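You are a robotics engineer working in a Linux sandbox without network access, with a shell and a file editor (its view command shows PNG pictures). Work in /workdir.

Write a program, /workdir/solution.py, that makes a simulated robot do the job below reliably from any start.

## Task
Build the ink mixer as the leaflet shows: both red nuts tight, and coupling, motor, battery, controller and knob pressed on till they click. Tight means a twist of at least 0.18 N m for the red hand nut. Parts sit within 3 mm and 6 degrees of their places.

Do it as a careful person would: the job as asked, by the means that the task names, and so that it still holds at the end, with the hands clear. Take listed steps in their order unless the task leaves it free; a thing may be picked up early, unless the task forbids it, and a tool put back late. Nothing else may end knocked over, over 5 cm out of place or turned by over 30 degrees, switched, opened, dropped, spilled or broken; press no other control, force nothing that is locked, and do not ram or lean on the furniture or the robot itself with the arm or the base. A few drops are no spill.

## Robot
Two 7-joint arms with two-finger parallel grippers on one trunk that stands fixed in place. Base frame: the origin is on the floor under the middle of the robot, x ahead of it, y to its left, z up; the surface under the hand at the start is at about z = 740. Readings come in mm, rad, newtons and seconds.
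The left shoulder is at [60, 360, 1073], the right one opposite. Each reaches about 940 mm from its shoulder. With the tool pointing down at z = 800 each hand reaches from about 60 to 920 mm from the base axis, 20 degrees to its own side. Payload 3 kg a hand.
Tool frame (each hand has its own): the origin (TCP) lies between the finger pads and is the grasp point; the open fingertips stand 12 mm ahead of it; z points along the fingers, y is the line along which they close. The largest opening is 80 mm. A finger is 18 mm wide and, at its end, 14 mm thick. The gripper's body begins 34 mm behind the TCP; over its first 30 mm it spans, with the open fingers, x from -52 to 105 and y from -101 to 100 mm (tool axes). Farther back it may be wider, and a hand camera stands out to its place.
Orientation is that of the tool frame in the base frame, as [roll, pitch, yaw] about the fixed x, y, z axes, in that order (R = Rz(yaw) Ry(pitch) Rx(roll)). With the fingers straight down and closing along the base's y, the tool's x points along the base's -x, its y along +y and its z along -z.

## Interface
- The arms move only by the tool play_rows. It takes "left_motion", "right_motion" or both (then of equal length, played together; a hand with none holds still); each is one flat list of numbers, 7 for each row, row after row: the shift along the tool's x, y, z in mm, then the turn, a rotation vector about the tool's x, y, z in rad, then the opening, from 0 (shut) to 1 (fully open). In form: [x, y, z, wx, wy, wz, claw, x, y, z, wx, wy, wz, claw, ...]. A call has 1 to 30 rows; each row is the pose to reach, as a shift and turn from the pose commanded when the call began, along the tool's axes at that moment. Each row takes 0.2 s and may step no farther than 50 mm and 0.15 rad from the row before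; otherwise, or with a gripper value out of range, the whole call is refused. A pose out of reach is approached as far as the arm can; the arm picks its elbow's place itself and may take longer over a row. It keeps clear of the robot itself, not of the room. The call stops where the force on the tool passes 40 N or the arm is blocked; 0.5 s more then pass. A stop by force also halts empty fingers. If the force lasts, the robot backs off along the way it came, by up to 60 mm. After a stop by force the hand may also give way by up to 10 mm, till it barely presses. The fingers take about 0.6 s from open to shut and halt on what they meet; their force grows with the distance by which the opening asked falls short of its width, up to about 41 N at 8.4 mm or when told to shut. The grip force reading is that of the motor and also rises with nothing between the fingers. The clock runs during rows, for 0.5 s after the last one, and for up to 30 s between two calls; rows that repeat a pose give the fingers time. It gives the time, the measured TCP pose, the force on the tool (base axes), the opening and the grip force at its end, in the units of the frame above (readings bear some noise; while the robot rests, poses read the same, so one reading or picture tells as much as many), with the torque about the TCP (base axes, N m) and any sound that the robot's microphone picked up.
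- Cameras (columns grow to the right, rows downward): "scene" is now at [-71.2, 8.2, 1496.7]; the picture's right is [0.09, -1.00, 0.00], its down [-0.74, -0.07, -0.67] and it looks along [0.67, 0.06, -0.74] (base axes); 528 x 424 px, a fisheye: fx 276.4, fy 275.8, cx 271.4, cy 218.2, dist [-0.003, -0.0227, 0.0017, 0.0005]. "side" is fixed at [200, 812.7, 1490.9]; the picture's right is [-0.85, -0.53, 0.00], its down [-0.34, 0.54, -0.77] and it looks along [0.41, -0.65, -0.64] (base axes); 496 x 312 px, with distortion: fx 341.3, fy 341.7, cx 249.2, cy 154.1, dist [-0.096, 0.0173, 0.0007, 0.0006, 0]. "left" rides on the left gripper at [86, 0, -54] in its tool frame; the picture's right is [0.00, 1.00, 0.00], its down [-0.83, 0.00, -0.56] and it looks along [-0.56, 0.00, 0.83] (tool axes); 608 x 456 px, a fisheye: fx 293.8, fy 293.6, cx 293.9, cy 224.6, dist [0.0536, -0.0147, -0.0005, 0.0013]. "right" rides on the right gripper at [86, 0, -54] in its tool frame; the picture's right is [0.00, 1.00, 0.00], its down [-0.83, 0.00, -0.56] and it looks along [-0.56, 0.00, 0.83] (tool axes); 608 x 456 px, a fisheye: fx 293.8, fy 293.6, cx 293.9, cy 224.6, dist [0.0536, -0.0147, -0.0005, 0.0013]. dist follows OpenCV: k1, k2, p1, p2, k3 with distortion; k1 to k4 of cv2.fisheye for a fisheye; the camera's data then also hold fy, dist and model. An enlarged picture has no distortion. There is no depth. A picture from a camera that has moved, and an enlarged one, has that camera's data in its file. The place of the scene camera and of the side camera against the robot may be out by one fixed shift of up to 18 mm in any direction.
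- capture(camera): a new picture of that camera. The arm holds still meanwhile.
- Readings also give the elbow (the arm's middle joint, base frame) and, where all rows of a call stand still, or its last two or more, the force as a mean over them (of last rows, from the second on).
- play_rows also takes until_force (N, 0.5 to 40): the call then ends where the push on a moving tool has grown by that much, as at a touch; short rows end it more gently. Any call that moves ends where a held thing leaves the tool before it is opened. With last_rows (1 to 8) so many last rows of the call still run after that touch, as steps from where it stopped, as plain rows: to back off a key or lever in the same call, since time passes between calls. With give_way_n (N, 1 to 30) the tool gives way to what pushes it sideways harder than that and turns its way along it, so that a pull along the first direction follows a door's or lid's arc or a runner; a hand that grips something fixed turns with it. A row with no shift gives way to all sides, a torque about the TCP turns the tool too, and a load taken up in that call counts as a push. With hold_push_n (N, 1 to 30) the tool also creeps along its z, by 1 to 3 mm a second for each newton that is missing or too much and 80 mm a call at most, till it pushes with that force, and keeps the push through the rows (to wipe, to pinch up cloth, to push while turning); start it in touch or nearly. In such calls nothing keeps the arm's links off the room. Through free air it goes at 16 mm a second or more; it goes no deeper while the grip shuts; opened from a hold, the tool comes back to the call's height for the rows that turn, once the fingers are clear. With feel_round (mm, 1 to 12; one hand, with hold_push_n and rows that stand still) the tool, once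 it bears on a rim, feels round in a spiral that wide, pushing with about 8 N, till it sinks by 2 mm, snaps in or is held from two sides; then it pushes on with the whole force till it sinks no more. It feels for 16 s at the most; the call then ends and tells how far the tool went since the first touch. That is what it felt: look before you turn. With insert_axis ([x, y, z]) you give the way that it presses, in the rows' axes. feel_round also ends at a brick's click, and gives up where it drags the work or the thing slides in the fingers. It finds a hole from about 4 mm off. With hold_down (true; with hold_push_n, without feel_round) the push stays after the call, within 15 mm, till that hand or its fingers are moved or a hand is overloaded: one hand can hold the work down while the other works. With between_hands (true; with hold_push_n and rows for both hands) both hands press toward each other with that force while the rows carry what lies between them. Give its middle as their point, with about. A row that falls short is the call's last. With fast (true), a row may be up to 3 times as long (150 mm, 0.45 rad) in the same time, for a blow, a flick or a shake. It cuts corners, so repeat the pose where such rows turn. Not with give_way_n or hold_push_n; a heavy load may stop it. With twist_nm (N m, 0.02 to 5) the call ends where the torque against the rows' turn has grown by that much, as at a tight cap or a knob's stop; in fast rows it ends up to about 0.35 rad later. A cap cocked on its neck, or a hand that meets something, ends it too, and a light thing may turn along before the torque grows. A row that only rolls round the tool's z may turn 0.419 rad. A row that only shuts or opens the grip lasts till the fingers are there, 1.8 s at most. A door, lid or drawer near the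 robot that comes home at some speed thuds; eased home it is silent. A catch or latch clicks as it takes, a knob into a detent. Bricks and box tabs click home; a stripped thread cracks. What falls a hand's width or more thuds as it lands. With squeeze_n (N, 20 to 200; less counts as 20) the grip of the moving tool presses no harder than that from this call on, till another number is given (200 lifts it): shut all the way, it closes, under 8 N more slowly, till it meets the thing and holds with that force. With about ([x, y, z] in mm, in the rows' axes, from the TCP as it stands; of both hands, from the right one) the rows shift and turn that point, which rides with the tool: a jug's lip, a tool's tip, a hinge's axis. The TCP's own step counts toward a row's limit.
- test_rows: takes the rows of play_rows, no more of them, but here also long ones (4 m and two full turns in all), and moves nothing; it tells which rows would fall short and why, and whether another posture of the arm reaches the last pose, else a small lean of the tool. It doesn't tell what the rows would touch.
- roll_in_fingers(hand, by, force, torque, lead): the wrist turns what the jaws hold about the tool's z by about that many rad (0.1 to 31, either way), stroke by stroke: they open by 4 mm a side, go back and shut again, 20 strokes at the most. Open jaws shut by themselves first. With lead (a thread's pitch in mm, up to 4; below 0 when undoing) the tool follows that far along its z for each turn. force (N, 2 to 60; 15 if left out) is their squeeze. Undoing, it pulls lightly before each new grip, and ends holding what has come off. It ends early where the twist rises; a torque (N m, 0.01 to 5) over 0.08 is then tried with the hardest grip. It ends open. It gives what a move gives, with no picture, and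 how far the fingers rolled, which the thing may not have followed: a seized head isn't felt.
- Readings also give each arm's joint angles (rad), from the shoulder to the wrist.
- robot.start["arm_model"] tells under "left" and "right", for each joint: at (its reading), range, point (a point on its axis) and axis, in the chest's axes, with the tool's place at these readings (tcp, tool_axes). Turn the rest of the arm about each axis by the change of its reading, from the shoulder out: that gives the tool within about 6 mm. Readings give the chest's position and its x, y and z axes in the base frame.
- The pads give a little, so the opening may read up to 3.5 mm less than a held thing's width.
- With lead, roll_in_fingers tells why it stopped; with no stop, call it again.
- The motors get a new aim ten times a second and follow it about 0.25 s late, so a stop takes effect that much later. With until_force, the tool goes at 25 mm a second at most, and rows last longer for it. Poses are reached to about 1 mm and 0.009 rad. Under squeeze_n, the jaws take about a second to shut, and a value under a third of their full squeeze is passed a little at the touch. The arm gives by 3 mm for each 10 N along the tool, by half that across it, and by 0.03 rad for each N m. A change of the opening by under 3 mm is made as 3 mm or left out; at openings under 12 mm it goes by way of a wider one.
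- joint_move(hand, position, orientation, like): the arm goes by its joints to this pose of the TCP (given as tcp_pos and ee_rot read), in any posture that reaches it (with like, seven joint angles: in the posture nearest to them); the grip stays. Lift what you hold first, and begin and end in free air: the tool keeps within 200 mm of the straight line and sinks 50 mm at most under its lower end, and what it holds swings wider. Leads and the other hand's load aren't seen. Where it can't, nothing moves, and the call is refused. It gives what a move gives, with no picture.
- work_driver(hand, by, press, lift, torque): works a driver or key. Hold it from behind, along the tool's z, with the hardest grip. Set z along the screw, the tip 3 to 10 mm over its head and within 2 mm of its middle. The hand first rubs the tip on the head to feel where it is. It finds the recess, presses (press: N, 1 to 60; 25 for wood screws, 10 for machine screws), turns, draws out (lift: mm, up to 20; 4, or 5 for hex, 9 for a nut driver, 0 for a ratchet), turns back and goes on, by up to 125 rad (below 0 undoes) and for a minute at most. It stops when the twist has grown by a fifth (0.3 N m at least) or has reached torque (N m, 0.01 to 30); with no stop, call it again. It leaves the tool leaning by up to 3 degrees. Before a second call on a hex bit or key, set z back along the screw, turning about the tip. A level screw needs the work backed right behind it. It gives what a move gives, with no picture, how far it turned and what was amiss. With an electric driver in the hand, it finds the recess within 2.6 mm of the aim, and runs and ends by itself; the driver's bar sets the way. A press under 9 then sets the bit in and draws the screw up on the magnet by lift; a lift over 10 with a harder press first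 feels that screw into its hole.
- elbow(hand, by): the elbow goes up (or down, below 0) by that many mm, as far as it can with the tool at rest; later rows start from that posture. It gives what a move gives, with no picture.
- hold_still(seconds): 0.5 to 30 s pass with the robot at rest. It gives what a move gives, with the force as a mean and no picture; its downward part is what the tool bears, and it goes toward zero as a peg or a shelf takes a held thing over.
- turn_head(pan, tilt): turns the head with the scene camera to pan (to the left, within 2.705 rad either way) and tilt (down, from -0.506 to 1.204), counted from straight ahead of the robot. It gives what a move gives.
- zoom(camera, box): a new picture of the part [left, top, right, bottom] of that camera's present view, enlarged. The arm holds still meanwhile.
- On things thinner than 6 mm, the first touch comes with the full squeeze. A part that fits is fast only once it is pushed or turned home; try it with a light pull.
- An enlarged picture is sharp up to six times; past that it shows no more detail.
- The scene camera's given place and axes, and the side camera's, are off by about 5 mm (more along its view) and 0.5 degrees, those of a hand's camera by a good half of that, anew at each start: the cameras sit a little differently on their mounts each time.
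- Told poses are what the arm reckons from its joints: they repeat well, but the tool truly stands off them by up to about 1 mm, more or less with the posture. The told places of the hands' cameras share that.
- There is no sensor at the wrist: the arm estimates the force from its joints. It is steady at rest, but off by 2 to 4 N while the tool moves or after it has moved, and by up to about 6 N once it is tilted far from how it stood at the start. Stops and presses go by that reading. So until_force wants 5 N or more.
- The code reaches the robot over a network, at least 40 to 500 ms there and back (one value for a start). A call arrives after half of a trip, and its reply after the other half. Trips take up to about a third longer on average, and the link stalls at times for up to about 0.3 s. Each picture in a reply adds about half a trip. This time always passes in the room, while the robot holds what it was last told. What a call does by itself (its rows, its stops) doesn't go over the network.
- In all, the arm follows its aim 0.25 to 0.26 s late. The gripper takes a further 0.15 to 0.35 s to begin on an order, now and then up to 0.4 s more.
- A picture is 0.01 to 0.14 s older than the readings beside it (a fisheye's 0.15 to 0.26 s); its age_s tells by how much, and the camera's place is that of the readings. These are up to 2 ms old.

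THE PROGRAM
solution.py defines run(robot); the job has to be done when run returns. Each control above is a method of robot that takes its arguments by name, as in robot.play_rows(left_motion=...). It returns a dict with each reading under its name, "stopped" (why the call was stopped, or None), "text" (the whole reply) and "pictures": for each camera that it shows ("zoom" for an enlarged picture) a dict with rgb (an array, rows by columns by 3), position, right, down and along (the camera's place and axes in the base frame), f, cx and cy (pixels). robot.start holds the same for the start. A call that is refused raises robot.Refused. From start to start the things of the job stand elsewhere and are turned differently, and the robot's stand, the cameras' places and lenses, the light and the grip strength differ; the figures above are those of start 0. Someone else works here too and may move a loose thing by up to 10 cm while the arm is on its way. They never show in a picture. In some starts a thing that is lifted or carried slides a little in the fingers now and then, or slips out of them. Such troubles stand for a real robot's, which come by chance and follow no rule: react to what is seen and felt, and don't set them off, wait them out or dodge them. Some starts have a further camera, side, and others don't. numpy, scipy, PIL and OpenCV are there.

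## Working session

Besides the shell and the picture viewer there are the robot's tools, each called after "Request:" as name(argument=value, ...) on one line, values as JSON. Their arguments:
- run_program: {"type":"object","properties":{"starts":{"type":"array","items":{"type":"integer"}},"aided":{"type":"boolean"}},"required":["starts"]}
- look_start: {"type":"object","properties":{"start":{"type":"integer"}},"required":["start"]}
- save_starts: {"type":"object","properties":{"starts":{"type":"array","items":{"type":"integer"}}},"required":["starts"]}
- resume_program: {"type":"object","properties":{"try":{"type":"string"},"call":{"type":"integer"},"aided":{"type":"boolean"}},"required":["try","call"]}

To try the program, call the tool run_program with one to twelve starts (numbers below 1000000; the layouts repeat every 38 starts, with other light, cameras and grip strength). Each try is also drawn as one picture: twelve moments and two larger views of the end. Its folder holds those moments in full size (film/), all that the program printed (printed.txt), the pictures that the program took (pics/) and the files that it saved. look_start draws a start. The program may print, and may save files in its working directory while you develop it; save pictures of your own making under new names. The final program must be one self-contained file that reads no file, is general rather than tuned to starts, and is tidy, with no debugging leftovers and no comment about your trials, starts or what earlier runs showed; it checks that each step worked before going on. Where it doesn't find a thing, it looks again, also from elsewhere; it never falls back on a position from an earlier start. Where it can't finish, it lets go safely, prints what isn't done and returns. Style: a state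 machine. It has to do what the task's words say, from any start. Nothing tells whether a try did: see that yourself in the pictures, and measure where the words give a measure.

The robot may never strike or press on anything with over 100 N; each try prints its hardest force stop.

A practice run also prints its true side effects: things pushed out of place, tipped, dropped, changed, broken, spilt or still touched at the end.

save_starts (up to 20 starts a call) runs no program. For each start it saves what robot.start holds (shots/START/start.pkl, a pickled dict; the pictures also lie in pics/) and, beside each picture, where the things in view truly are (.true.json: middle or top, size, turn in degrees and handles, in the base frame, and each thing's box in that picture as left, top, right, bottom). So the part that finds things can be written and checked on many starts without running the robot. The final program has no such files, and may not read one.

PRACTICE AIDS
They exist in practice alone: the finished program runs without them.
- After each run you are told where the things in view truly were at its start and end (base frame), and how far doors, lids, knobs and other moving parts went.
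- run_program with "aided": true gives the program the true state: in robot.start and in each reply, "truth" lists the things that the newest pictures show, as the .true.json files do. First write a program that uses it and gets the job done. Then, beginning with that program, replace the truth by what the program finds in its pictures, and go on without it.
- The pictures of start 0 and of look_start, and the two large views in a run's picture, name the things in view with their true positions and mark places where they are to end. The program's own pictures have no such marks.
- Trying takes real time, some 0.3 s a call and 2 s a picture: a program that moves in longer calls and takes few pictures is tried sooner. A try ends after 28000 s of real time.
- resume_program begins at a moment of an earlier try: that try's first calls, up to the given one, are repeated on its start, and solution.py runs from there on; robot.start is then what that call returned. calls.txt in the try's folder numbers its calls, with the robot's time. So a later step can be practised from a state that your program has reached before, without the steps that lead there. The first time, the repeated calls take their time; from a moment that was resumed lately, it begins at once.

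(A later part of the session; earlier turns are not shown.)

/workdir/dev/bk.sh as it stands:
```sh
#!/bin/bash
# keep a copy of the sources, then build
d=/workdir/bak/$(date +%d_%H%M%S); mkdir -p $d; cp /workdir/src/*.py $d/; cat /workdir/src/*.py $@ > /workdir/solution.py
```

```bash
cd /workdir && cat src/40_plan.py src/15_parts.py
```

```text
# ------------------------------------------------------------------ planning

PICK_GAP, RELEASE_GAP = 9.0, 5.0
RING, HOOK = np.array([HUB, 0, 28.0]), 14.0


def tilt_of(tools):
    """How far tools point from straight down, in degrees."""
    return np.degrees(np.arccos(np.clip(-tools[..., 2, 2], -1, 1)))


def tilt_cost(tools):
    return np.where(tilt_of(tools) < 66, (tilt_of(tools) / 25) ** 2, np.inf)


class Hold:
    """Tool poses in a part's frame that differ only by a turn about its axis, and their costs."""

    def __init__(self, grip, turns, grasps, costs):
        self.grip, self.turns, self.grasps, self.costs = grip, turns, grasps, costs


class Move:
    """A way to bring a part to a goal: the arm, the tool's pose in the part's frame and the grip."""

    def __init__(self, arm, grasp, grip, goal):
        self.arm, self.grasp, self.grip, self.goal = arm, grasp, grip, goal


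class Planner:
    """Chooses grasps, free spots and viewpoints that the arms can reach and that touch nothing."""

    def __init__(self, bench, arms):
        self.bench, self.arms, self.failed = bench, arms, []

    def holds(self, part, pitches, goal_lean):
        """The ways to hold a part as it lies, first those that are cheap there and at the goal."""
        holds = []
        for grip in GRIPS[part.name]:
            turns = grip.turns
            if len(turns) > 2 and abs(part.frame[2, 2]) < 0.995:
                turns = heading(np.cross(UP @ part.frame[:3, :3], UP)) + np.radians(np.arange(0, 360, 15))
            spins = np.array([shift(*grip.at) @ turn("z", angle) for angle in turns])
            low, high = grip.z
            line = np.outer(np.arange(low + 0.5, high), UP)
            for pitch in np.radians(pitches):
                for height in np.r_[np.arange(high + 6, high - 12, -2), np.arange(high - 16, low - 8, -5)]:
                    for back in (0, 3, 6, 9) if abs(np.sin(pitch)) > 0.3 else (0,):
                        grasp = tool_at((0, 0, height), 0, pitch) @ shift(z=-back)
                        x, _, z = local(grasp, line).T
                        bite = ((np.abs(x) < 8.5) & (z > -6) & (z < 12)).sum()
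                        if bite < 6:
                            continue
                        tools = part.frame @ spins @ grasp
                        askew = np.abs(tools[:, 2, 1])
                        costs = (0.3 * (min(len(line), 16) - min(bite, 16)) + 0.12 * back + tilt_cost(tools)
                                 + length((tools[:, :3, 3] - part.middle)[:, :2]) / 30
                                 + np.where(askew < 0.4, 10 * askew ** 2, np.inf))
                        if np.isfinite(costs.min()):
                            holds.append(Hold(grip, turns, spins @ grasp, costs))
        return sorted(holds, key=lambda hold: hold.costs.min() + ((tilt_of(hold.grasps[0]) - goal_lean) / 30) ** 2)

    def crowding(self, tools, costs, opening, reliefs):
        """Adds a cost for how near the hand comes to things and to poses that failed; infinite where it would touch."""
        costs, points = costs.copy(), hand_skin(min(opening, WIDE))
        for failed in self.failed:
            change = inverse(failed) @ tools
            costs += 8 * np.exp(-(length(change[:, :3, 3]) / 60) ** 2 - (length(vector_of(change)) / 0.6) ** 2)
        for relief, cost in zip(reliefs, (np.inf, 1.5, 0.7)):
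            some = np.isfinite(costs)
            if some.any():
                costs[some] += np.where(relief.room(tools[some], points) < 1.5, cost, 0)
        return costs

    def pair(self, part, pitches, ends_for, goal_lean=0):
        """The cheapest move found. ends_for gives a hold's tool poses at the goal, with a cost for each grasp."""
        around = self.bench.relief(part)
        there = around.grown(2), around.grown(6), around.grown(12)
        here = self.bench.relief().grown(2), *there[1:]
        moves = []
        for hold in self.holds(part, pitches, goal_lean):
            if len(moves) >= 10 or any(total < hold.costs.min() + 1 for total, _ in moves):
                break
            ends, links = ends_for(hold)
            if not len(ends):
                continue
            tools = part.frame @ hold.grasps
            picks = self.crowding(tools, hold.costs, hold.grip.width + 2 * PICK_GAP, here)
            wanted = np.where(np.isfinite((picks[:, None] + links).min(0)), tilt_cost(ends), np.inf)
            puts = self.crowding(ends, wanted, hold.grip.width + 2 * RELEASE_GAP, there)
            for arm in self.arms if np.isfinite(puts.min()) else ():
                totals = arm.burden(tools, picks, here[0])[:, None] + links
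                totals += arm.burden(ends, np.where(np.isfinite(totals.min(0)), puts, np.inf), there[0], 30)
                a, b = np.unravel_index(totals.argmin(), totals.shape)
                if np.isfinite(totals[a, b]):
                    moves.append((totals[a, b], Move(arm, hold.grasps[a], hold.grip, ends[b] @ inverse(hold.grasps[a]))))
        return min(moves, key=lambda each: each[0], default=(0, None))[1]

    def allows(self, arm, tool, part, opening):
        """Whether an arm reaches a tool pose with the hand touching nothing but a part."""
        relief = self.bench.relief(part)
        return relief.room(tool[None], hand_skin(opening))[0] > -1 and np.isfinite(arm.burden(tool[None], np.zeros(1), relief)[0])

    def to_seat(self, step, seat):
        """A move that takes a step's part straight to its seat, or None."""
        part = step.part

        def ends_for(hold):
            ends = shift(z=step.drop) @ seat @ hold.grasps
            roll = wrap(heading(ends[:, :3, 0]) - heading((part.frame @ hold.grasps)[:, :3, 0])[:, None])
            same = np.abs(wrap(hold.turns - hold.turns[:, None], part.kind.period)) < 0.01 if part.kind.period > 3 else True
            return ends, np.where(same, 0.1 * np.abs(roll), np.inf)

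        if lean(part.frame) > (0.15 if step.finish == "screw" else 0.6):
            return None
        return self.pair(part, (0,) if step.finish == "screw" else (0, -8, 8, -15, 15, -22, 22, -30, 30), ends_for)

    def to_free_spot(self, part, seat, shun=None):
        """A move that stands a part up within reach of its seat, or None.

        It may be let go leaning, best where it doesn't fall back against the palm.
        One that is upside down is first laid down; one that lies badly is first laid elsewhere.
        """
        spots, prices = self.free_spots(part, seat, shun)
        now, shares = lean(part.frame), np.linspace(0, 1, 4)

        def ends_for(hold):
            grasp = hold.grasps[hold.costs.argmin()]
            hand = place(grasp, hand_skin(hold.grip.width))
            for share, angle in zip(shares, leans):
                frame = min((pose(rotation=rotation_of(a * grasp[:3, 1])) for a in (angle, -angle)), key=lambda f: tilt_of(f @ grasp))
                foot = min(place(frame, part.shape.points), key=lambda point: point[2])
                if tilt_of(frame @ grasp) < 66 and place(frame, hand)[:, 2].min() > foot[2] + 1.5:
                    goals = spots @ shift(*-place(frame, part.shape.centre)[:2], -foot[2]) @ frame
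                    outward = unit((goals[:, :3, 3] - self.nearest(goals[0, :3, 3]).shoulder) * (1, 1, 0))
                    costs = prices + 4 * share ** 2 + 4 * (angle > 1) * np.abs(dot(goals[:, :3, 2], outward))
                    if angle < 1 and part.shape.distance(local(upright(frame, foot), place(frame @ grasp, HAND_SKIN))).min() < 4:
                        costs += 3
                    return goals @ grasp, np.tile(costs, (len(hold.turns), 1))
            return [], None

        tries = [np.radians(90 + 28 * shares) if now > 2.2 else part.kind.righting * shares]
        if 0.6 < now <= 2.2:
            tries += [np.pi - tries[0]] * part.kind.reversible + [[now]]
        for leans in tries if len(spots) else ():
            move = self.pair(part, range(-180, 180, 6) if now > 0.6 else range(-36, 37, 6), ends_for, np.degrees(leans[0]))
            if move:
                return move
        return None

    def press_point(self, part):
        """An arm and its tool pose, if there is one, with the fingertips on a part's top."""
        tools = np.array([tool_at(part.middle, yaw) for yaw in np.radians(range(0, 360, 10))])
        tools[:, 2, 3] -= self.bench.relief().room(tools, hand_skin(HOOK))
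        around = self.bench.relief(part)
        costs = self.crowding(shift(z=-4) @ tools, np.zeros(len(tools)), HOOK, [around.grown(margin) for margin in (0, 4, 8)])
        costs = np.array([arm.burden(tools, costs, around) for arm in self.arms])
        side, best = np.unravel_index(costs.argmin(), costs.shape)
        return self.arms[side], tools[best] if np.isfinite(costs.min()) else None

    def nearest(self, point):
        return min(self.arms, key=lambda arm: arm.span(point))

    def hook(self):
        """An arm and its tool pose, if there is one, with the fingers in the stand's ring."""
        ring, relief = place(self.bench.stand.frame, RING), self.bench.relief()
        tools = np.array([tool_at(ring, yaw, pitch) for yaw in np.radians(range(0, 360, 5)) for pitch in np.radians(range(-15, 16, 5))])
        costs = self.crowding(tools, tilt_cost(tools), HOOK, [Relief(relief.grown(margin).heights - 10) for margin in (2, 8, 13)])
        arm = self.nearest(ring)
        costs = arm.burden(tools, costs, relief)
        return arm, tools[costs.argmin()] if np.isfinite(costs.min()) else None

    def stand_route(self, tool, *without):
        """The shifts, step by step, that slide the hooked stand within reach of both arms, and how bad its place then is."""
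        stand = self.bench.stand
        relief = self.bench.relief(stand, *without)
        offsets = np.moveaxis(np.mgrid[-340:41:10, -250:251:10, :1][..., 0], 0, -1).astype(float)
        room = Relief.depths((relief.heights < TABLE + 2) & self.bench.top)
        room = room.at(offsets[:, :, None] + stand.points[stand.shape.points[:, 2] < 1]).min(-1)
        steps = np.where(length(offsets) < 1, 0, np.inf).astype(np.float32)
        hand = relief.grown(10).room(np.array([pose(each) @ tool for each in offsets.reshape(-1, 3)]), hand_skin(WIDE))
        free = (room >= min(14, room[steps == 0][0] - 1)) & (hand.reshape(room.shape) > 5) | (steps == 0)
        for _ in range(45):
            steps = np.where(free, np.minimum(steps, cv2.erode(steps, np.ones((3, 3), np.uint8)) + 1), np.inf).astype(np.float32)
        ends = stand.middle + offsets
        spans = np.array([arm.span(ends) for arm in self.arms])
        costs = (steps / 15 + np.maximum(530 - ends[..., 0], 0) / 25
                 + np.maximum(spans - 680, 0).sum(0) / 25 + np.maximum(spans.min(0) - 640, 0) / 5)
        for part in self.bench.loose(*without):
            costs += np.maximum(190 - length((ends - part.middle)[..., :2]), 0) ** 2 / 1500
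        route = [np.unravel_index(costs.argmin(), costs.shape)]
        while steps[route[-1]]:
            before = (steps == steps[route[-1]] - 1) & (length(offsets - offsets[route[-1]]) < 15)
            route.append(np.unravel_index(np.where(before, length(offsets), np.inf).argmin(), costs.shape))
        return np.array([offsets[cell] for cell in route[::-1]]), costs.min()

    def lane(self, tool):
        """The points that the stand would pass over if no loose part lay in its way, and what that would gain."""
        shifts, cost = self.stand_route(tool, *self.bench.loose())
        return (self.bench.stand.points[::4] + shifts[:, None]).reshape(-1, 3), self.stand_route(tool)[1] - cost

    def free_spots(self, part, seat, shun):
        """Level places with room round them and away from the points to shun, at several yaws, and their costs."""
        relief = self.bench.relief(part)
        step = cv2.morphologyEx(relief.heights, cv2.MORPH_GRADIENT, np.ones((3, 3), np.uint8)) > 3
        low, top = relief.heights < BOARD + 2, self.bench.top
        even, room, inland = (Relief.depths(free) for free in (top & low & ~step, top & low, top))
        spots = Relief.grid(20).reshape(-1, 3)
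        spots[:, 2] = relief.at(spots)
        reach = length(part.shape.points[:, :2] - part.shape.centre[:2]).max()
        fitters = [arm for arm in self.arms if arm.span(seat[:3, 3]) < 720] or [self.nearest(seat[:3, 3])]
        spans = np.min([arm.span(spots) for arm in fitters], 0)
        costs = (length(spots - part.middle) / 400 + np.abs(spans - 540) / 150
                 + np.maximum(reach + 100 - room.at(spots), 0) / 25 + np.maximum(200 - inland.at(spots), 0) / 100)
        costs[(even.at(spots) < reach + 14) | (spans > 740) | (length(spots - part.middle) < 50)] = np.inf
        if shun is not None:
            costs[gaps(spots, shun) < 100 + reach] = np.inf
        frames, prices = [], []
        while len(frames) < 96 and np.isfinite(costs.min()):
            spot = spots[costs.argmin()]
            frames += [pose(spot) @ turn("z", yaw) for yaw in np.radians(range(0, 360, 30))]
            prices += [costs.min()] * 12
            costs[length(spots - spot) < 70] = np.inf
        return np.array(frames), np.array(prices)

    def viewpoint(self, arm, point, points, earlier, distance, without=()):
        """A tool pose from which some points are well seen, from another side than in earlier pictures."""
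        tools = np.array([arm.viewpoint(point, distance + more, yaw, pitch) for more in (0, 35, 75, 130)
                          for pitch in (-0.15, 0.15) for yaw in np.radians(range(0, 360, 20))])
        eyes = (tools @ arm.eye)[:, :3, 3]
        sights = unit(eyes - point)
        costs = length(eyes - point) / 60 + sights[:, 2] + length(tools[:, :3, 3] - arm.tool[:3, 3]) / 400
        for picture in earlier:
            costs += 4 * np.exp(-(length(sights - unit(picture.eye - point)) / 0.7) ** 2)
        relief = self.bench.relief()
        costs = self.crowding(shift(z=-10) @ tools, costs, WIDE, [relief.grown(12)])
        some = points[::1 + len(points) // 40]
        for shape, frame in self.bench.others(*without):
            if length(place(frame, shape.centre) - point) < shape.radius + 150:
                costs += [4 * shape.hides(local(frame, some), local(frame, eye), -1).mean() for eye in eyes]
        costs = arm.burden(tools, costs, relief)
        return tools[costs.argmin()] if np.isfinite(costs.min()) else None


# ------------------------------------------------------------------ the parts

class Kind:
    """A kind of part.

    tint is its colour against grey as log(r / g), log(g / b); None for a mirror.
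    period is the turn about its axis that leaves it the same (0: any turn).
    rests are the ways in which it can lie, as (tilt, turn about its axis) in degrees; leans those where it is propped up.
    """

    def __init__(self, shape, tint, period=0, rests=((0, 0), (90, 0), (180, 0))):
        self.shape, self.period, self.rests = shape, np.radians(period), rests
        self.leans = tuple(product((25, 55, 125, 155), (0, 90) if period > 90 else (0,)))
        self.reversible = (180, 0) not in rests and (90, 0) in rests
        self.tint = None if tint is None else np.array(tint, np.float32)

    @cached_property
    def righting(self):
        """The lean from which it surely falls back on its foot."""
        foot = self.shape.points[self.shape.points[:, 2] < 0.1, :2]
        return min(0.62 * np.arctan2(np.abs(foot).max(0).min(), self.shape.centre[2]), 0.5)

    def spun(self, axis, angle):
        """A turn about its middle."""
        return shift(*self.shape.centre) @ turn(axis, angle) @ shift(*-self.shape.centre)

    def angle(self, frames, other):
        """By how much poses are turned against another one, symmetry apart."""
        along = frames[..., :3, 2] @ other[:3, 2]
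        tilt = np.arccos(np.clip(np.abs(along) if self.reversible else along, -1, 1))
        spin = wrap(heading(frames[..., :3, 0] @ other[:3, :3]), self.period) if self.period > 1.1 else 0
        return np.hypot(tilt, spin)

    def stances(self, rests, step):
        """Poses on the level z = 0 round the origin, whose points lie about a step apart."""
        shape, stances = self.shape, []
        for tilt, spin in rests:
            frame = turn("x", np.radians(tilt)) @ turn("z", np.radians(spin)) @ shift(*-shape.centre)
            points = place(frame, shape.points)
            period = 2 * np.pi if tilt % 180 else self.period
            count = max(1, int(np.ceil(period * 0.8 * length(points[:, :2]).max() / step)))
            stances += [shift(z=-points[:, 2].min()) @ turn("z", period * k / count) @ frame for k in range(count)]
        return np.array(stances)


POST, HUB, LEAD = 75.0, -10.0, 1.25
GREY = (0.0, 0.0)
LEVEL = ((0, 0),)
BOX = ((0, 0), (90, 0), (90, 90), (180, 0))
KINDS = dict(
    board=Kind(Shape(Solid((340, 300), (0, 8)), spacing=8), (0.12, 0.24), 180, LEVEL),
    pegs=Kind(Shape(Solid(8, (8, 24), at=(-5.5, 25)), Solid(8, (8, 24), at=(-5.5, 100))), None),
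    stand=Kind(Shape(Solid((210, 150), (0, 14), bevel=2.6), Solid(67.6, (14, 21.5), hole=57.1, at=(HUB, 0), bevel=0.2),
                     *[Solid(size, z, at=(x, 0), bevel=0.2) for x in (-POST, POST)
                       for size, z in ((9.9, (14, 109.7)), (8, (109.7, 121)), (6, (121, 123)))], spacing=3),
               (0.66, 0.51), 360, LEVEL),
    beaker=Kind(Shape(Solid(56, (1.3, 70), hole=50), Solid(53, (0, 4), seen=False), spacing=2.5), (0.02, 0.04)),
    paddle=Kind(Shape(Solid((45.4, 3.6), (0, 26)), Solid((3.6, 45.4), (0, 26)), Solid(11.9, (19.5, 115.1), bevel=0.3),
                      mouths=((0, 0, 116.3, 8.7),), spacing=2), None, 90, ((0, 0), (97, 45), (101, 0))),
    lid=Kind(Shape(Solid(58, (6.1, 15.9), hole=14.6), Solid(48, (0, 6.1), hole=14.6), spacing=2), (-1.08, 0.0)),
    spacer=Kind(Shape(Solid(23.8, (0, 88), hole=10.5), spacing=2), (0.03, 0.0), 0, ((0, 0), (90, 0))),
    bridge=Kind(Shape(Solid((186, 32), (0, 10)), Solid((62, 152), (0, 10), at=(HUB, 0)),
                      Solid(55.2, (10, 15.5), hole=49.2, at=(HUB, 0)),
                      Solid((57, 37), (10, 17), hole=(51.2, 31.2), at=(HUB, 56)),
                      Solid((47, 37), (10, 17), hole=(41.2, 31.2), at=(HUB, -56)),
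                      mouths=((-POST, 0, 10, 10.4), (POST, 0, 10, 10.4), (HUB, 0, 10, 18.4)), spacing=3),
                (-0.01, -0.07), 360, LEVEL),
    bush=Kind(Shape(Solid(27.7, (7.9, 17), hole=13), Solid(17.8, (0, 7.9), hole=13)), (0.3, 0.9), 0, ((0, 0), (60, 0), (180, 0))),
    nut=Kind(Shape(Solid(29.7, (6.1, 18), hole=8.5, lobes=(6, 2.7)), Solid(20, (0, 6.1), hole=8.5)), (1.08, 0.02), 60),
    coupling=Kind(Shape(Solid(24, (0, 12), hole=12.5), Solid(23.8, (12, 19), lobes=(6, 1.8))), (0.14, 1.17), 60),
    motor=Kind(Shape(Solid(48, (0, 32), hole=32.4, bevel=1), Solid(46, (32, 79), seen=False), Solid(38, (79, 84)),
                     *[Solid(48, z) for z in ((32, 50.1), (50.3, 55.4), (55.6, 60.7), (60.9, 66), (66.2, 79))], spacing=2.5),
               (-0.05, -0.1)),
    battery=Kind(Shape(Solid((50, 30), (0, 36), bevel=1), Solid((46, 26), (36, 40), bevel=1), spacing=2), (-0.78, 0.53), 180, BOX),
    controller=Kind(Shape(Solid((40, 30), (0, 22), bevel=1), Solid(6.5, (22, 30.6), bevel=1.5)), (-0.43, -0.61), 180, BOX),
    knob=Kind(Shape(Solid(24, (0, 11.2), hole=6.4), Solid(23.8, (11.2, 17.8))), GREY),
)


class Grip:
    """An upright line in a part, from z[0] to z[1], on both sides of which the pads may press.

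    turns are the closing directions in degrees from the part's y axis.
    """

    def __init__(self, width, z, turns=range(0, 360, 15), at=(0, 0)):
        self.width, self.z, self.turns, self.at = width, z, np.radians(turns), at


ALONG_X, ALONG_Y = (90, 270), (0, 180)
GRIPS = dict(
    beaker=[Grip(56, (0, 70))],
    paddle=[Grip(12, (32, 114))],
    lid=[Grip(58, (6, 16))],
    spacer=[Grip(24, (0, 88))],
    bridge=[Grip(62, (0, 10), ALONG_X, (HUB, y)) for y in (-30, 30)] + [Grip(32, (0, 10), ALONG_Y, (36, 0))],
    bush=[Grip(28, (8, 17))],
    nut=[Grip(28, (6, 18), range(0, 360, 60))],
    coupling=[Grip(24, (0, 19))],
    motor=[Grip(48, (0, 79))],
    battery=[Grip(50, (0, 36), ALONG_X), Grip(30, (0, 36), ALONG_Y)],
    controller=[Grip(40, (0, 22), ALONG_X), Grip(30, (0, 22), ALONG_Y)],
    knob=[Grip(24, (0, 18))],
)


class Step:
    """A step of the leaflet: a part and its seat in the stand's frame.

    The part first meets its guide and ends in its socket. It is then left, screwed or pressed.
    drop is how far above its seat it may be let go. fast tells that it clicked or is tight,
    and shaken that it may have popped off since.
    """

    def __init__(self, name, seat, guide, socket=None, finish="leave", drop=0.0):
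        self.name, self.seat, self.finish, self.drop = name, np.array(seat, float), finish, drop
        self.guide, self.socket = guide, socket or guide
        self.part, self.fast, self.shaken = Thing(name), False, False


def leaflet():
    return [Step("beaker", (HUB, 0, 14), "stand"),
            Step("paddle", (HUB, 0, 18), "beaker"),
            Step("lid", (HUB, 0, 78), "paddle", "beaker"),
            *[Step("spacer", (x, 0, 14), "stand") for x in (-POST, POST)],
            Step("bridge", (0, 0, 102), "stand"),
            Step("bush", (HUB, 0, 104), "paddle", "bridge", drop=5),
            *[Step("nut", (x, 0, 112), "stand", finish="screw") for x in (-POST, POST)],
            Step("coupling", (HUB, 0, 122), "paddle", finish="press"),
            Step("motor", (HUB, 0, 112), "bridge", finish="press"),
            Step("battery", (HUB, 56, 112), "bridge", finish="press"),
            Step("controller", (HUB, -56, 112), "bridge", finish="press"),
            Step("knob", (HUB, -56, 134.5), "controller", finish="press")]


FINGER = Shape(Solid((18, 15), (-7, 12), at=(0, 7.5)), Solid((19, 15), (-15, -5), at=(0, 14.5)),
               Solid((21, 15), (-34, -14), at=(0, 19.5)), spacing=4)
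PALM = Shape(Solid((42, 204), (-104, -34)), spacing=8)
FINGER_SKIN = np.vstack([solid.skin(5) for solid in FINGER.solids])
HAND_SKIN = np.vstack([Solid((42, 204), (-50, -34)).skin(7), Solid((42, 204), (-104, -60)).skin(16),
                       Solid((28, 34), (-100, -43), at=(-41, 0)).skin(8), Solid((48, 36), (-100, -43), at=(84, 0)).skin(8),
                       Solid((40, 34), (-104, -62), at=(40, 0)).skin(12),
                       Solid(104, (-170, -104)).skin(18), Solid(150, (-290, -170)).skin(30)])


def hand_skin(opening):
    """Points on the hand and the wrist, in the tool's frame."""
    finger = FINGER_SKIN + (0, opening / 2, 0)
    return np.vstack([HAND_SKIN, finger, finger * (1, -1, 1)])
```

```bash
cd /workdir; ls; ls dev; cat dev/hook.py; cat dev/h1.py; cat dev/lg.sh; cat dev/mk.sh
```

```text
bak
dev
pics
runs
shots
solution.py
src
start0
b5.py
b6.py
b7.py
bk.sh
dims.py
dims2.py
dims3.py
drops.py
e1.py
e2.py
e20.py
e3.py
ed.py
h1.py
hook.py
lg.sh
m1.py
m10.py
m11.py
m12.py
m2.py
m3.py
m4.py
m5.py
m6.py
m7.py
m8.py
m9.py
mem1.py
mk.sh
nut1.py
prof2.py
r5.py
r6.py
r7.py
rec.py
sum.py
surv_all.py
tools.py
truth.py
v1.py
viz.py
x1.py
x2.py
x3.py
x4.py
x5.py
xlib.py


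# ---- development hook (never part of the final program)
import pickle, time, os, types
RESUME = None  #R
_STD = ("time:", "left_", "right_", "chest", "head pan", "left joints", "right joints")
_n = [0]
import builtins
def _log(*a, **k):
    with open('log.txt', 'a') as f: builtins.print(*a, file=f)
_pics = []
_call = Link.call
def _r(a, k=1): return np.round(np.asarray(a, float), k).tolist()
import re
def _short(t): return re.sub(r"; the commanded pose[^|]*", "", t.replace("the force on the tool changed by as much as was asked", "TOUCH")).replace("stopped in row", "row")
def _logged(self, control, **kw):
    before = self.reply
    r = _call(self, control, **kw); _n[0] += 1
    extra = [l for l in r["text"].splitlines() if l.strip() and not l.startswith(_STD + ("stops so far",))]
    opts = {k: v for k, v in kw.items() if not k.endswith("motion") and k != "insert_axis"}
    side = kw.get("hand") or ("left" if "left_motion" in kw else "right")
    if r["stopped"] == "refused": _log("     REFUSED", control, r["text"][:200])
    if control not in ("zoom", "capture") and (opts or r["stopped"] or extra):
        _log("     #%d %s %s at %s F%s w%.1f %s" % (_n[0], side[0], " ".join("%s=%s" % (k[:5], v) for k, v in opts.items()), _r(r[side + "_tcp_pos"]), _r(r[side + "_ft_force"], 0), r[side + "_gripper_width"], _short(" | ".join(extra))[:420]))
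    if control not in ("zoom", "capture"): _post.append((_n[0], control, side, r[side + "_joint angles"], r[side + "_elbow"], r[side + "_tcp_pos"], r[side + "_ee_rot"]))
    return r
_post = []
Link.call = _logged
_pinit = Picture.__init__
def _pi(self, data, camera, blinds=()):
    _pinit(self, data, camera, blinds); self.n = _n[0]; self.raw = {k: v for k, v in data.items() if k != "rgb"}
Picture.__init__ = _pi
def _fs(f): return "%s L%.1f sh%.2f ev%.0f sc%.2f" % (_r(f.frame[:3, 3]), np.degrees(lean(f.frame)), f.share, f.evidence, f.score) if f.frame is not None else "-"
_recs = []
def _bench(B): return dict(clutter=B.clutter, top=B.top, stand=B.stand.frame, fix=[(t.name, t.frame) for t in B.fixtures], parts=[{k: v for k, v in p.__dict__.items() if k not in ("kind", "shape")} for p in B.parts])
def _pp(P): return [dict(n=p.n, raw=p.raw, mount=p.camera.mount, grey=p.camera.grey, blinds=[f for _, f in p.blinds]) for p in P]
def _wrap(cls, name, show, pics):
    f = getattr(cls, name)
    def g(self, *a, **k):
        B = self if isinstance(self, Bench) else self.bench
        rec = dict(what=name, n=_n[0], bench=_bench(B), pics=_pp(pics(a)))
        before = {id(t): t.frame for t in B.things()}; before["hold"] = getattr(self, "hold", None)
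        if a and isinstance(a[0], Thing): rec["part"] = B.parts.index(a[0])
        if name == "measure_hold": rec.update(part=B.parts.index(self.part), hold=self.hold, tool=self.arm.tool)
        k7[0] = "turns" in k
        r = f(self, *a, **k); rec["after"] = _bench(B); _recs.append(rec)
        if name == "recognise": rec["best"] = r[0].frame
        _log("    ", name, [p["n"] for p in rec["pics"]], show(self, a, r, before)); return r
    setattr(cls, name, g)
_fit = fit; _last = [None]
def fit(*a, **k):
    _last[0] = _fit(*a, **k); _lasts.append(_last[0]); del _lasts[:-7]; return _last[0]
_lasts, k7 = [], [False]
_wrap(Bench, "recognise", lambda s, a, r, b: _fs(r[0]) + " rival " + _fs(r[1]), lambda a: a[1])
_wrap(Bench, "track_mixer", lambda s, a, r, b: "%s sh%.2f d%s rot%s" % (r, max(f.share for f in _lasts[-7 if len(_lasts) > 6 and k7[0] else -1:]), _r((s.stand.frame - b[id(s.stand)])[:3, 3]), _r(1000 * vector_of(s.stand.frame @ inverse(b[id(s.stand)])), 0)), lambda a: a[0])
_wrap(Builder, "measure_hold", lambda s, a, r, b: "%s sh%.2f d%s rot%s" % (r, _fit(s.part.shape, s.part.frame, a[:1], (0.7,)).share, _r(place(s.hold, s.part.shape.centre) - place(b["hold"], s.part.shape.centre)), _r(1000 * vector_of(s.hold @ inverse(b["hold"])), 0)), lambda a: a[:1])
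_seen = [None]; _inspect = Scout.inspect
def _insp(self, *a):
    _seen[0] = _inspect(self, *a); return _seen[0]
Scout.inspect = _insp
_travel = Arm.travel
def _trav(self, target, *a, **k):
    r = _travel(self, target, *a, **k)
    if not r: _log("     TRAVEL SHORT", self.side, "miss %.0f" % self.misses(target), "to", _r(target[:3, 3], 0), "tilt %.0f" % tilt_of(target), "joints", _r(self.reading("joint angles"), 2))
    return r
Arm.travel = _trav
_wrap(Bench, "tune", lambda s, a, r, b: "%s sh%.2f d%s" % (r, _last[0].share, _r((s.stand.frame - b[id(s.stand)])[:3, 3])), lambda a: a[1])
_wrap(Bench, "review", lambda s, a, r, b: "", lambda a: a[1])
_wrap(Bench, "read_survey", lambda s, a, r, b: r, lambda a: a[0])
def _snap(J, state):
    return dict(state=state.__name__, n=_n[0], bench=_bench(J.bench), arms=[(a.camera.mount, a.camera.grey, a.opening) for a in J.planner.arms],
                step=J.steps.index(J.step) if J.step else None, part=J.steps.index(J.step) if J.step else None, tries={(J.steps.index(s) if s else None, k): v for (s, k), v in J.tries.items()}, shun=J.shun, drawn=J.drawn, hold=J.hold, staging=J.staging, origin=J.origin, doubtful=J.doubtful, flags=[(s.fast, s.shaken) for s in J.steps], failed=list(J.planner.failed),
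                arm=J.planner.arms.index(J.arm) if J.arm else None,
                move=J.move and (J.planner.arms.index(J.move.arm), J.move.grasp, J.move.grip.__dict__, J.move.goal))
def _restore(J, s):
    B, d, A = J.bench, s["bench"], J.planner.arms
    B.clutter, B.top, B.stand.frame = d["clutter"], d["top"], d["stand"]; B.fixtures = [Thing(*t) for t in d["fix"]]
    for p, v in zip(B.parts, d["parts"]): p.__dict__.update(v)
    for a, v in zip(A, s["arms"]): a.camera.mount, a.camera.grey, a.opening = v
    J.step = None if s["step"] is None else J.steps[s["step"]]; J.shun, J.drawn = s.get("shun"), s.get("drawn", s["step"] is not None)
    J.tries, J.hold, J.staging = Counter({(None if k[0] is None else J.steps[k[0]], k[1]): v for k, v in s["tries"].items() if isinstance(k, tuple)}), s["hold"], s["staging"]; J.arm = None if s["arm"] is None else A[s["arm"]]
    J.origin, J.doubtful, J.planner.failed = s.get("origin"), s.get("doubtful", False), s.get("failed", [])
    for t, v in zip(J.steps, s.get("flags", [(t.part.fitted, False) for t in J.steps])): t.fast, t.shaken = v
    if s["move"]: J.move = Move(A[s["move"][0]], s["move"][1], types.SimpleNamespace(**s["move"][2]), s["move"][3])
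    _n[0] = s["n"]
    return getattr(J, s["state"])
def run(robot):
    first, snaps = robot.start, []
    if RESUME:
        saved = pickle.load(open("/workdir/runs/%s/dev.pkl" % RESUME[0], "rb")); first = saved["first"]
        J = Builder(types.SimpleNamespace(start=first)); J.link.robot, J.link.reply = robot, robot.start
        snaps = [s for s in saved["snaps"] if s["n"] <= RESUME[1]]
        s = [s for s in snaps if s["n"] == RESUME[1]][0]; state = _restore(J, s); snaps = [s for s in snaps if s["n"] < RESUME[1]]
    else:
        J = Builder(robot); state = J.survey
    try:
        while state:
            snaps.append(_snap(J, state)); name = state.__name__
            if name == "next_step" and STOP and J.step and J.step.name == STOP: break
            _log("[%d] t%.0f %s %s" % (_n[0], J.link.reply["time"], name, J.part.name if J.step else ""), flush=True)
            state = state()
            if name == "plan" and not J.move: _log("     NO PLAN")
            if name == "plan" and J.move:
                m = J.move; T = J.part.frame @ m.grasp; E = m.goal @ m.grasp
                _log("     %s %s w%d z%.0f tilt %.0f->%.0f lean %.0f->%.0f to %s" % ("STAGE" if J.staging else "SEAT", m.arm.side, m.grip.width, m.grasp[2, 3], tilt_of(T) * np.sign(T[2, 0]), tilt_of(E) * np.sign(E[2, 0]), np.degrees(lean(J.part.frame)), np.degrees(lean(m.goal)), _r(m.goal[:2, 3], 0)))
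            if name == "check" and J.step.part.frame is not None:
                _log("     seat error", _r(local(J.seat(J.step, J.step.socket), J.step.part.frame[:3, 3])), _fs(_seen[0]) if _seen[0] else None, "fast" * J.step.fast)
            if name in ("survey", "search"):
                _log("     found", " ".join("%s%s" % (p.name[:3], "?" if p.frame is None else "(%.0f,%.0f L%.0f)" % (*p.middle[:2], np.degrees(lean(p.frame)))) for p in J.bench.parts if not p.fitted))
            if name in ("survey", "tune_cameras"):
                _log("     mounts", [(_r(a.camera.mount[:3, 3]), _r(1000 * vector_of(a.camera.mount), 0)) for a in J.planner.arms], "stand", _r(J.bench.stand.frame[:3, 3]))
    finally:
        pickle.dump(dict(first={k: v for k, v in first.items()}, snaps=snaps, recs=_recs, post=_post), open("dev.pkl", "wb"))
STOP = None
from rec import *
ims=[]
for a in sys.argv[1:]:
    run,n=a.split(':')
    r=[r for r in dev(run)['recs'] if r['n']==int(n) and r['what']=='measure_hold'][0]
    B=bench_of(r['after']); p=B.parts[r['part']]; pic=picture(run,r['pics'][0])
    ims+=[cv2.resize(draw(pic,[]),(420,380)),cv2.resize(draw(pic,[(p.shape,p.frame)]),(420,380)),cv2.resize(draw(pic,[(p.shape,r['tool']@r['hold'])]),(420,380))]
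sheet(ims,3)
#!/bin/bash
# lg.sh RUN FROM TO : the log between two call numbers, in short
awk -v a=$2 -v b=$3 'match($0,/^\[[0-9]+\]/){n=substr($0,2,RLENGTH-2)+0} n>=a && n<b' /workdir/runs/$1/log.txt | grep -v "until=10 at [^|]*w[0-9.]* $\|squee\|by=[0-9.]* at\|\] t[0-9]* \(plan\|pick\|release\|next_step\)" | sed 's/ (left hand)//;s/ (right hand)//;s/the twist at the wrist rose to the torque asked for/TWIST/;s/the \(left\|right\) tool went since the first touch/went/;s/hand=[a-z]* //;s/it sank and bears again, or is held from two sides/SANK/;s/^ *//' | cut -c1-${4:-190}
#!/bin/bash
# dev/mk.sh [run call [stop-after-part]]: build solution.py with the hook, resuming from a snapshot
cd /workdir; dev/bk.sh dev/hook.py
if [ -n "$2" ]; then sed -i "s/^RESUME = None  #R/RESUME = ('$1', $2)/" solution.py; fi
if [ -n "$3" ]; then sed -i "s/^STOP = None/STOP = '$3'/" solution.py; fi
python3 -c "import ast;ast.parse(open('solution.py').read())"
sed -i 's/^def run(robot):$/def run(robot):/' solution.py
```

```bash
cd /workdir && cat src/10_shapes.py | head -215; cat dev/rec.py; cat dev/sum.py
```

```text
# ------------------------------------------------------------------ shapes

def spiral(count):
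    """Directions spread evenly over the sphere."""
    z, angle = (np.arange(count) + 0.5) * 2 / count - 1, np.arange(count) * 2.39996
    return np.c_[np.sqrt(1 - z * z) * np.cos(angle), np.sqrt(1 - z * z) * np.sin(angle), z]


SIGHTS = spiral(300)


class Solid:
    """An upright prism: round for one size, square-cornered for two, with a like hole.

    lobes is (count, depth) for a wavy outline. Edges are rounded by bevel.
    """

    def __init__(self, size, z, hole=None, at=(0, 0), bevel=0.5, lobes=None, seen=True):
        self.round = np.isscalar(size)
        self.half = np.array(size, float) / 2
        self.hole = None if hole is None else np.array(hole, float) / 2
        self.low, self.high = z
        self.at = np.array(at, float)
        self.bevel, self.lobes, self.seen = bevel, lobes, seen

    def outline(self, half, lobes, spacing):
        """Points round a cross-section, with their outward normals."""
        if self.round:
            count, depth = lobes or (0, 0)
            steps = max(16, int(2 * np.pi * half / spacing))
            angle = (np.arange(steps) + 0.5) * 2 * np.pi / steps
            radius = half - depth * (1 - np.cos(count * angle)) / 2
            normal = angle + np.arctan(depth * count * np.sin(count * angle) / 2 / radius)
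            return (radius[:, None] * np.c_[np.cos(angle), np.sin(angle)],
                    np.c_[np.cos(normal), np.sin(normal)])
        points, normals = [], []
        for axis in (0, 1):
            steps = max(2, int(2 * half[1 - axis] / spacing))
            along = (np.arange(steps) + 0.5) * 2 / steps - 1
            for side in (-1, 1):
                normal = side * np.eye(2)[axis]
                points.append((normal + np.outer(along, np.eye(2)[1 - axis])) * half)
                normals.append(np.tile(normal, (steps, 1)))
        return np.vstack(points), np.vstack(normals)

    def creases(self, spacing):
        """Rows of a point on an edge, the normals of its two faces and its rounding."""
        rows = []
        for half, lobes, out in ((self.half, self.lobes, 1), (self.hole, None, -1)):
            if half is None:
                continue
            points, normals = self.outline(half, lobes, spacing)
            for z, face in ((self.low, -1), (self.high, 1)):
                rows += [(*(p + self.at), z, *(out * n), 0, 0, 0, face, self.bevel)
                         for p, n in zip(points, normals)]
        if not self.round:
            rows += [(*(self.at + self.half * (x, y)), z, x, 0, 0, 0, y, 0, self.bevel)
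                     for z in self.heights(spacing) for x in (-1, 1) for y in (-1, 1)]
        return rows

    def flanks(self, spacing):
        """Rows of a point on the axis and a signed radius: a round wall's two contours."""
        if not self.round or self.lobes:
            return []
        return [(*self.at, z, side * self.half) for z in self.heights(spacing) for side in (-1, 1)]

    def heights(self, spacing):
        steps = max(1, int((self.high - self.low) / spacing))
        return self.low + (np.arange(steps) + 0.5) * (self.high - self.low) / steps

    def sideways(self, flat, half):
        if self.round:
            return np.hypot(flat[..., 0], flat[..., 1]) - half
        x, y = np.abs(flat[..., 0]) - half[0], np.abs(flat[..., 1]) - half[1]
        return np.where((x > 0) & (y > 0), np.hypot(x, y), np.maximum(x, y))

    def distance(self, points):
        """How far points are outside the solid; negative inside."""
        flat = points[..., :2] - self.at
        side = self.sideways(flat, self.half)
        if self.hole is not None:
            side = np.maximum(side, -self.sideways(flat, self.hole))
        end = np.maximum(self.low - points[..., 2], points[..., 2] - self.high)
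        return np.where((side > 0) & (end > 0), np.hypot(side, end), np.maximum(side, end))

    def skin(self, spacing):
        """Points all over the solid's surface."""
        half = self.half * np.ones(2)
        spans = [(-half[0], half[0]), (-half[1], half[1]), (self.low, self.high)]
        grid = np.meshgrid(*[np.linspace(a, b, 2 + int((b - a) / spacing)) for a, b in spans])
        points = np.stack(grid, -1).reshape(-1, 3) + (*self.at, 0)
        return points[np.abs(self.distance(points) + 0.3 * spacing * self.round) <= 0.5 * spacing]

    def hides(self, points, eye, grow):
        """Whether the solid, grown by some mm, stands between each point and the eye."""
        start = points - (*self.at, 0)
        ray = eye - points + 1e-9
        first, last = np.zeros(len(points)), np.ones(len(points))
        slabs = [(2, self.low - grow, self.high + grow)]
        if self.round:
            radius = self.half + grow - (self.lobes[1] if self.lobes else 0)
            square = dot(ray[:, :2], ray[:, :2])
            middle = -dot(start[:, :2], ray[:, :2]) / square
            span = middle ** 2 - (dot(start[:, :2], start[:, :2]) - radius ** 2) / square
            span = np.sign(span) * np.sqrt(np.abs(span))
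            first, last = np.maximum(first, middle - span), np.minimum(last, middle + span)
        else:
            slabs += [(axis, -self.half[axis] - grow, self.half[axis] + grow) for axis in (0, 1)]
        for axis, low, high in slabs:
            a, b = (low - start[:, axis]) / ray[:, axis], (high - start[:, axis]) / ray[:, axis]
            first, last = np.maximum(first, np.minimum(a, b)), np.minimum(last, np.maximum(a, b))
        hidden = first < last
        if self.hole is not None:
            walls = [self.sideways(start + ray * t[:, None], self.hole - grow) for t in (first, last)]
            hidden &= np.maximum(*walls) > 0
        return hidden


class Shape:
    """A rigid thing made of solids, with sample points along its edges.

    mouths are the rims of drilled holes, as (x, y, z, diameter).
    """

    def __init__(self, *solids, mouths=(), spacing=1.5):
        self.solids, self.spacing = solids, spacing
        seen = [solid for solid in solids if solid.seen]
        creases = []
        for solid in seen:
            rows = np.array(solid.creases(spacing))
            point, a, b = rows[:, :3], 0.1 * rows[:, 3:6], 0.1 * rows[:, 6:9]
            beside_a, beside_b, across = (
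                sum((other.distance(point + step) < 0 for other in solids if other is not solid), np.zeros(len(rows))) > 0
                for step in (a - b, b - a, a + b))
            creases.append(rows[np.where(across, ~(beside_a & beside_b), ~(beside_a | beside_b))])
        for x, y, z, diameter in mouths:
            points, normals = Solid(diameter, (0, z)).outline(diameter / 2, None, spacing)
            creases.append([(*(p + (x, y)), z, *-n, 0, 0, 0, 1, 0.5) for p, n in zip(points, normals)])
        self.creases = np.vstack(creases)
        self.flanks = np.array([row for solid in seen for row in solid.flanks(spacing)]).reshape(-1, 4)
        self.points = np.array([(*(p + solid.at), z) for solid in solids
                                for p in solid.outline(solid.half, None, 5.0)[0]
                                for z in np.linspace(solid.low, solid.high, 2 + int((solid.high - solid.low) / 9))])
        self.centre = (self.points.min(0) + self.points.max(0)) / 2
        self.radius = length(self.points - self.centre).max()
        random = np.random.default_rng(0).uniform(self.points.min(0), self.points.max(0), (4000, 3))
        self.inside = random[np.argsort(self.distance(random).clip(-2), kind="stable")[:12]]

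    @cached_property
    def skin(self):
        return np.vstack([solid.skin(1.4) for solid in self.solids])

    @cached_property
    def sketches(self):
        """For each of the SIGHTS, a few edge points with their directions."""
        sketches = []
        for sight in SIGHTS:
            points, along, contour = self.edges(self.centre + (250 + self.radius) * sight)
            total = np.cumsum(length(np.cross(along, sight)) * np.where(contour, 1, 0.5))
            sketches.append(np.c_[points, along][np.searchsorted(total, (np.arange(48) + 0.5) / 48 * total[-1])])
        return np.array(sketches, np.float32)

    def distance(self, points):
        return np.min([solid.distance(points) for solid in self.solids], axis=0)

    def hides(self, points, eye, grow):
        return np.any([solid.hides(points, eye, grow) for solid in self.solids], axis=0)

    def edges(self, eye):
        """The edges seen from an eye: points, directions and whether each bounds a surface."""
        corner, a, b, bevel = np.split(self.creases, (3, 6, 9), axis=1)
        sight = unit(eye - corner)
        faces_a, faces_b = dot(a, sight) > 0, dot(b, sight) > 0
        along, contour = np.cross(a, b), faces_a != faces_b
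        out = unit(np.cross(along, sight))
        out = np.where(contour[:, None], out * np.sign(dot(out, a + b))[:, None], (a + b) * np.sqrt(0.5))
        front = faces_a | faces_b
        axis, radius = self.flanks[:, :3], self.flanks[:, 3:]
        away = length((eye - axis)[:, :2])[:, None] + 1e-9
        toward = (eye - axis) * (1, 1, 0) / away
        near = np.minimum(np.abs(radius) / away, 1)
        flank = axis + np.abs(radius) * near * toward + radius * np.sqrt(1 - near ** 2) * np.cross(UP, toward)
        points = np.vstack([(corner + bevel * (out - a - b))[front], flank])
        along = np.vstack([along[front], np.tile(UP, (len(flank), 1))])
        contour = np.r_[contour[front], np.ones(len(flank), bool)]
        free = ~self.hides(points + 0.3 * unit(eye - points), eye, -0.55)
        return points[free], along[free], contour[free]



class Group:
    """Several (shape, frame) that move as one, as a shape in the first one's frame."""

    spacing = 2.5

    def __init__(self, members):
        self.members = [(shape, inverse(members[0][1]) @ frame) for shape, frame in members]
        self.centre, self.radius = members[0][0].centre, members[0][0].radius

    def edges(self, eye):
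        edges = []
        for shape, frame in self.members:
            points, along, contour = shape.edges(local(frame, eye))
            points, free = place(frame, points), np.ones(len(points), bool)
            for other, there in self.members:
                if there is not frame:
                    free &= ~other.hides(local(there, points + 0.5 * unit(eye - points)), local(there, eye), -0.55)
            edges.append((points[free], along[free] @ frame[:3, :3].T, contour[free]))
        return [np.concatenate(column) for column in zip(*edges)]
from viz import *
import functools
@functools.lru_cache(None)
def index(run):
    return [(f, json.load(open(f))) for f in sorted(glob.glob(f'/workdir/runs/{run}/pics/*.json')) if not f.endswith('true.json')]
def dev(run): return pickle.load(open(f'/workdir/runs/{run}/dev.pkl','rb'))
def picture(run, p, camera=None):
    raw=p['raw']
    f=min(index(run), key=lambda e: np.abs(np.array(e[1]['position'])-raw['position']).sum()+abs(e[1]['f']-raw['f'])+abs(e[1]['cx']-raw['cx'])+100*abs(e[1].get('age_s',0)-raw.get('age_s',0)))[0]
    if camera is None:
        camera=Camera(); camera.mount,camera.grey=p['mount'],p['grey']
    pic=Picture({**raw,'rgb':np.array(Image.open(f[:-5]+'.png').convert('RGB'))},camera,list(zip((FINGER,FINGER,PALM),p['blinds'])))
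    pic.n=p['n']; return pic
def bench_of(d):
    parts=[Thing(p['name']) for p in d['parts']]
    for p,v in zip(parts,d['parts']): p.__dict__.update(v)
    B=Bench(parts); B.clutter,B.top,B.stand.frame=d['clutter'],d['top'],d['stand']; B.fixtures=[Thing(*t) for t in d['fix']]
    return B
def r1(a,k=1): return np.round(np.asarray(a,float),k).tolist()
import types
def job(run,n=None,state=None,part=None):
    """A Builder restored from a snapshot, without a robot."""
    d=dev(run); J=Builder(types.SimpleNamespace(start=d['first']))
    s=[s for s in d['snaps'] if (n is None or s['n']==n) and (state is None or s['state']==state) and (part is None or s['part'] is not None and s['bench']['parts'][s['part']]['name']==part)][0]
    B,b,A=J.bench,s['bench'],J.planner.arms
    B.clutter,B.top,B.stand.frame=b['clutter'],b['top'],b['stand']; B.fixtures=[Thing(*t) for t in b['fix']]
    for p,v in zip(B.parts,b['parts']): p.__dict__.update(v)
    for a,v in zip(A,s['arms']): a.camera.mount,a.camera.grey,a.opening=v
    J.step=None if s['step'] is None else J.steps[s['step']]; J.shun=s.get('shun'); J.planner.failed=s.get('failed',[])
    J.hold=s['hold']; J.arm=None if s['arm'] is None else A[s['arm']]
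    if s['move']: J.move=Move(A[s['move'][0]],s['move'][1],types.SimpleNamespace(**s['move'][2]),s['move'][3])
    return J
def topview(B,extra=()):
    h=B.relief().heights; im=cv2.applyColorMap((np.clip((h-740)/130,0,1)**.5*255).astype('uint8'),cv2.COLORMAP_TURBO)[...,::-1].copy(); im[~B.top]//=3
    for P in extra:
        for x,y in zip(*Relief.cells(np.asarray(P))): cv2.circle(im,(int(y),int(x)),1,(255,255,255),-1)
    return im[::-1,::-1][60:,80:]
def shots(run,ns,size=300,half=None,bare=True,key='after'):
    """Crops of the recorded pictures at some call numbers, with the part's fit."""
    ims=[]
    for r in dev(run)['recs']:
        if r['n'] in ns and 'part' in r:
            B=bench_of(r[key]); p=B.parts[r['part']]; fr=r.get('best',p.frame)
            for q in r['pics']:
                pic=picture(run,q); c=(place(fr,p.shape.centre),half or p.shape.radius*1.25)
                if bare: ims.append(draw(pic,[],size,c))
                ims.append(draw(pic,[(p.shape,fr)],size,c))
    return ims
"""sum.py RUN...: states in short and whatever was out of the ordinary"""
import sys,glob,re
for pat in sys.argv[1:]:
  for run in sorted(glob.glob(f'/workdir/runs/{pat}*')):
    try: L=open(run+'/log.txt').read().splitlines()
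    except FileNotFoundError: print(run,'no log'); continue
    out=[]; cur=last=''; n=0
    for l in L:
        m=re.match(r'\[(\d+)\] t(\d+) (\w+) ?(\w*)',l)
        if m:
            n,t,s,p=m.groups()
            if s=='locate' and p!=cur: cur=p; out.append(f'{p[:4]}@{n}')
            if s=='set_down': out.append('S')
            elif s not in('locate','plan','pick','carry','insert','release','check','next_step','press','screw','survey','tune_cameras','review','clear_lane'): out.append(f'{s.upper()}@{n}')
            if s=='carry' and last=='insert': out.append(f'RETRY@{n}')
            if s=='locate' and last=='check': out.append(f'BAD@{n}')
            last=s; continue
        if 'feel_=' in l: out.append('f')
        if 'TRAVEL SHORT' in l: out.append('short'+re.search(r'miss (\d+)',l)[1])
        for key,tag in(('leant on','LEANT'),('REFUSED','REFUSED'),('NO PLAN','NOPLAN'),('left the tool','SLIP'),('blocked','BLOCKED'),('passed its limit','FORCE'),('out of reach','REACH'),('like=','UNTWIST')):
            if key in l: out.append(tag)
        m=re.search(r'heard: ([^|]*)',l)
        if m and m[1].strip()!='snap': out.append('heard:'+m[1].strip())
        m=re.search(r'measure_hold.* d\[(.*?)\] rot\[(.*?)\]',l)
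        if m:
            d=max(abs(float(x)) for x in m[1].split(',')); r=max(abs(float(x)) for x in m[2].split(','))
            if d>2.5 or r>60: out.append(f'slid{d:.0f}/{r:.0f}')
        if re.search(r'(measure_hold|track_mixer|tune ).*False',l): out.append(l.split()[0][:5]+'False')
    err=open(run+'/printed.txt').read().strip().splitlines()[-1:] 
    print(run.split('/')[-1],f't{t}',' '.join(out),err or '')
```

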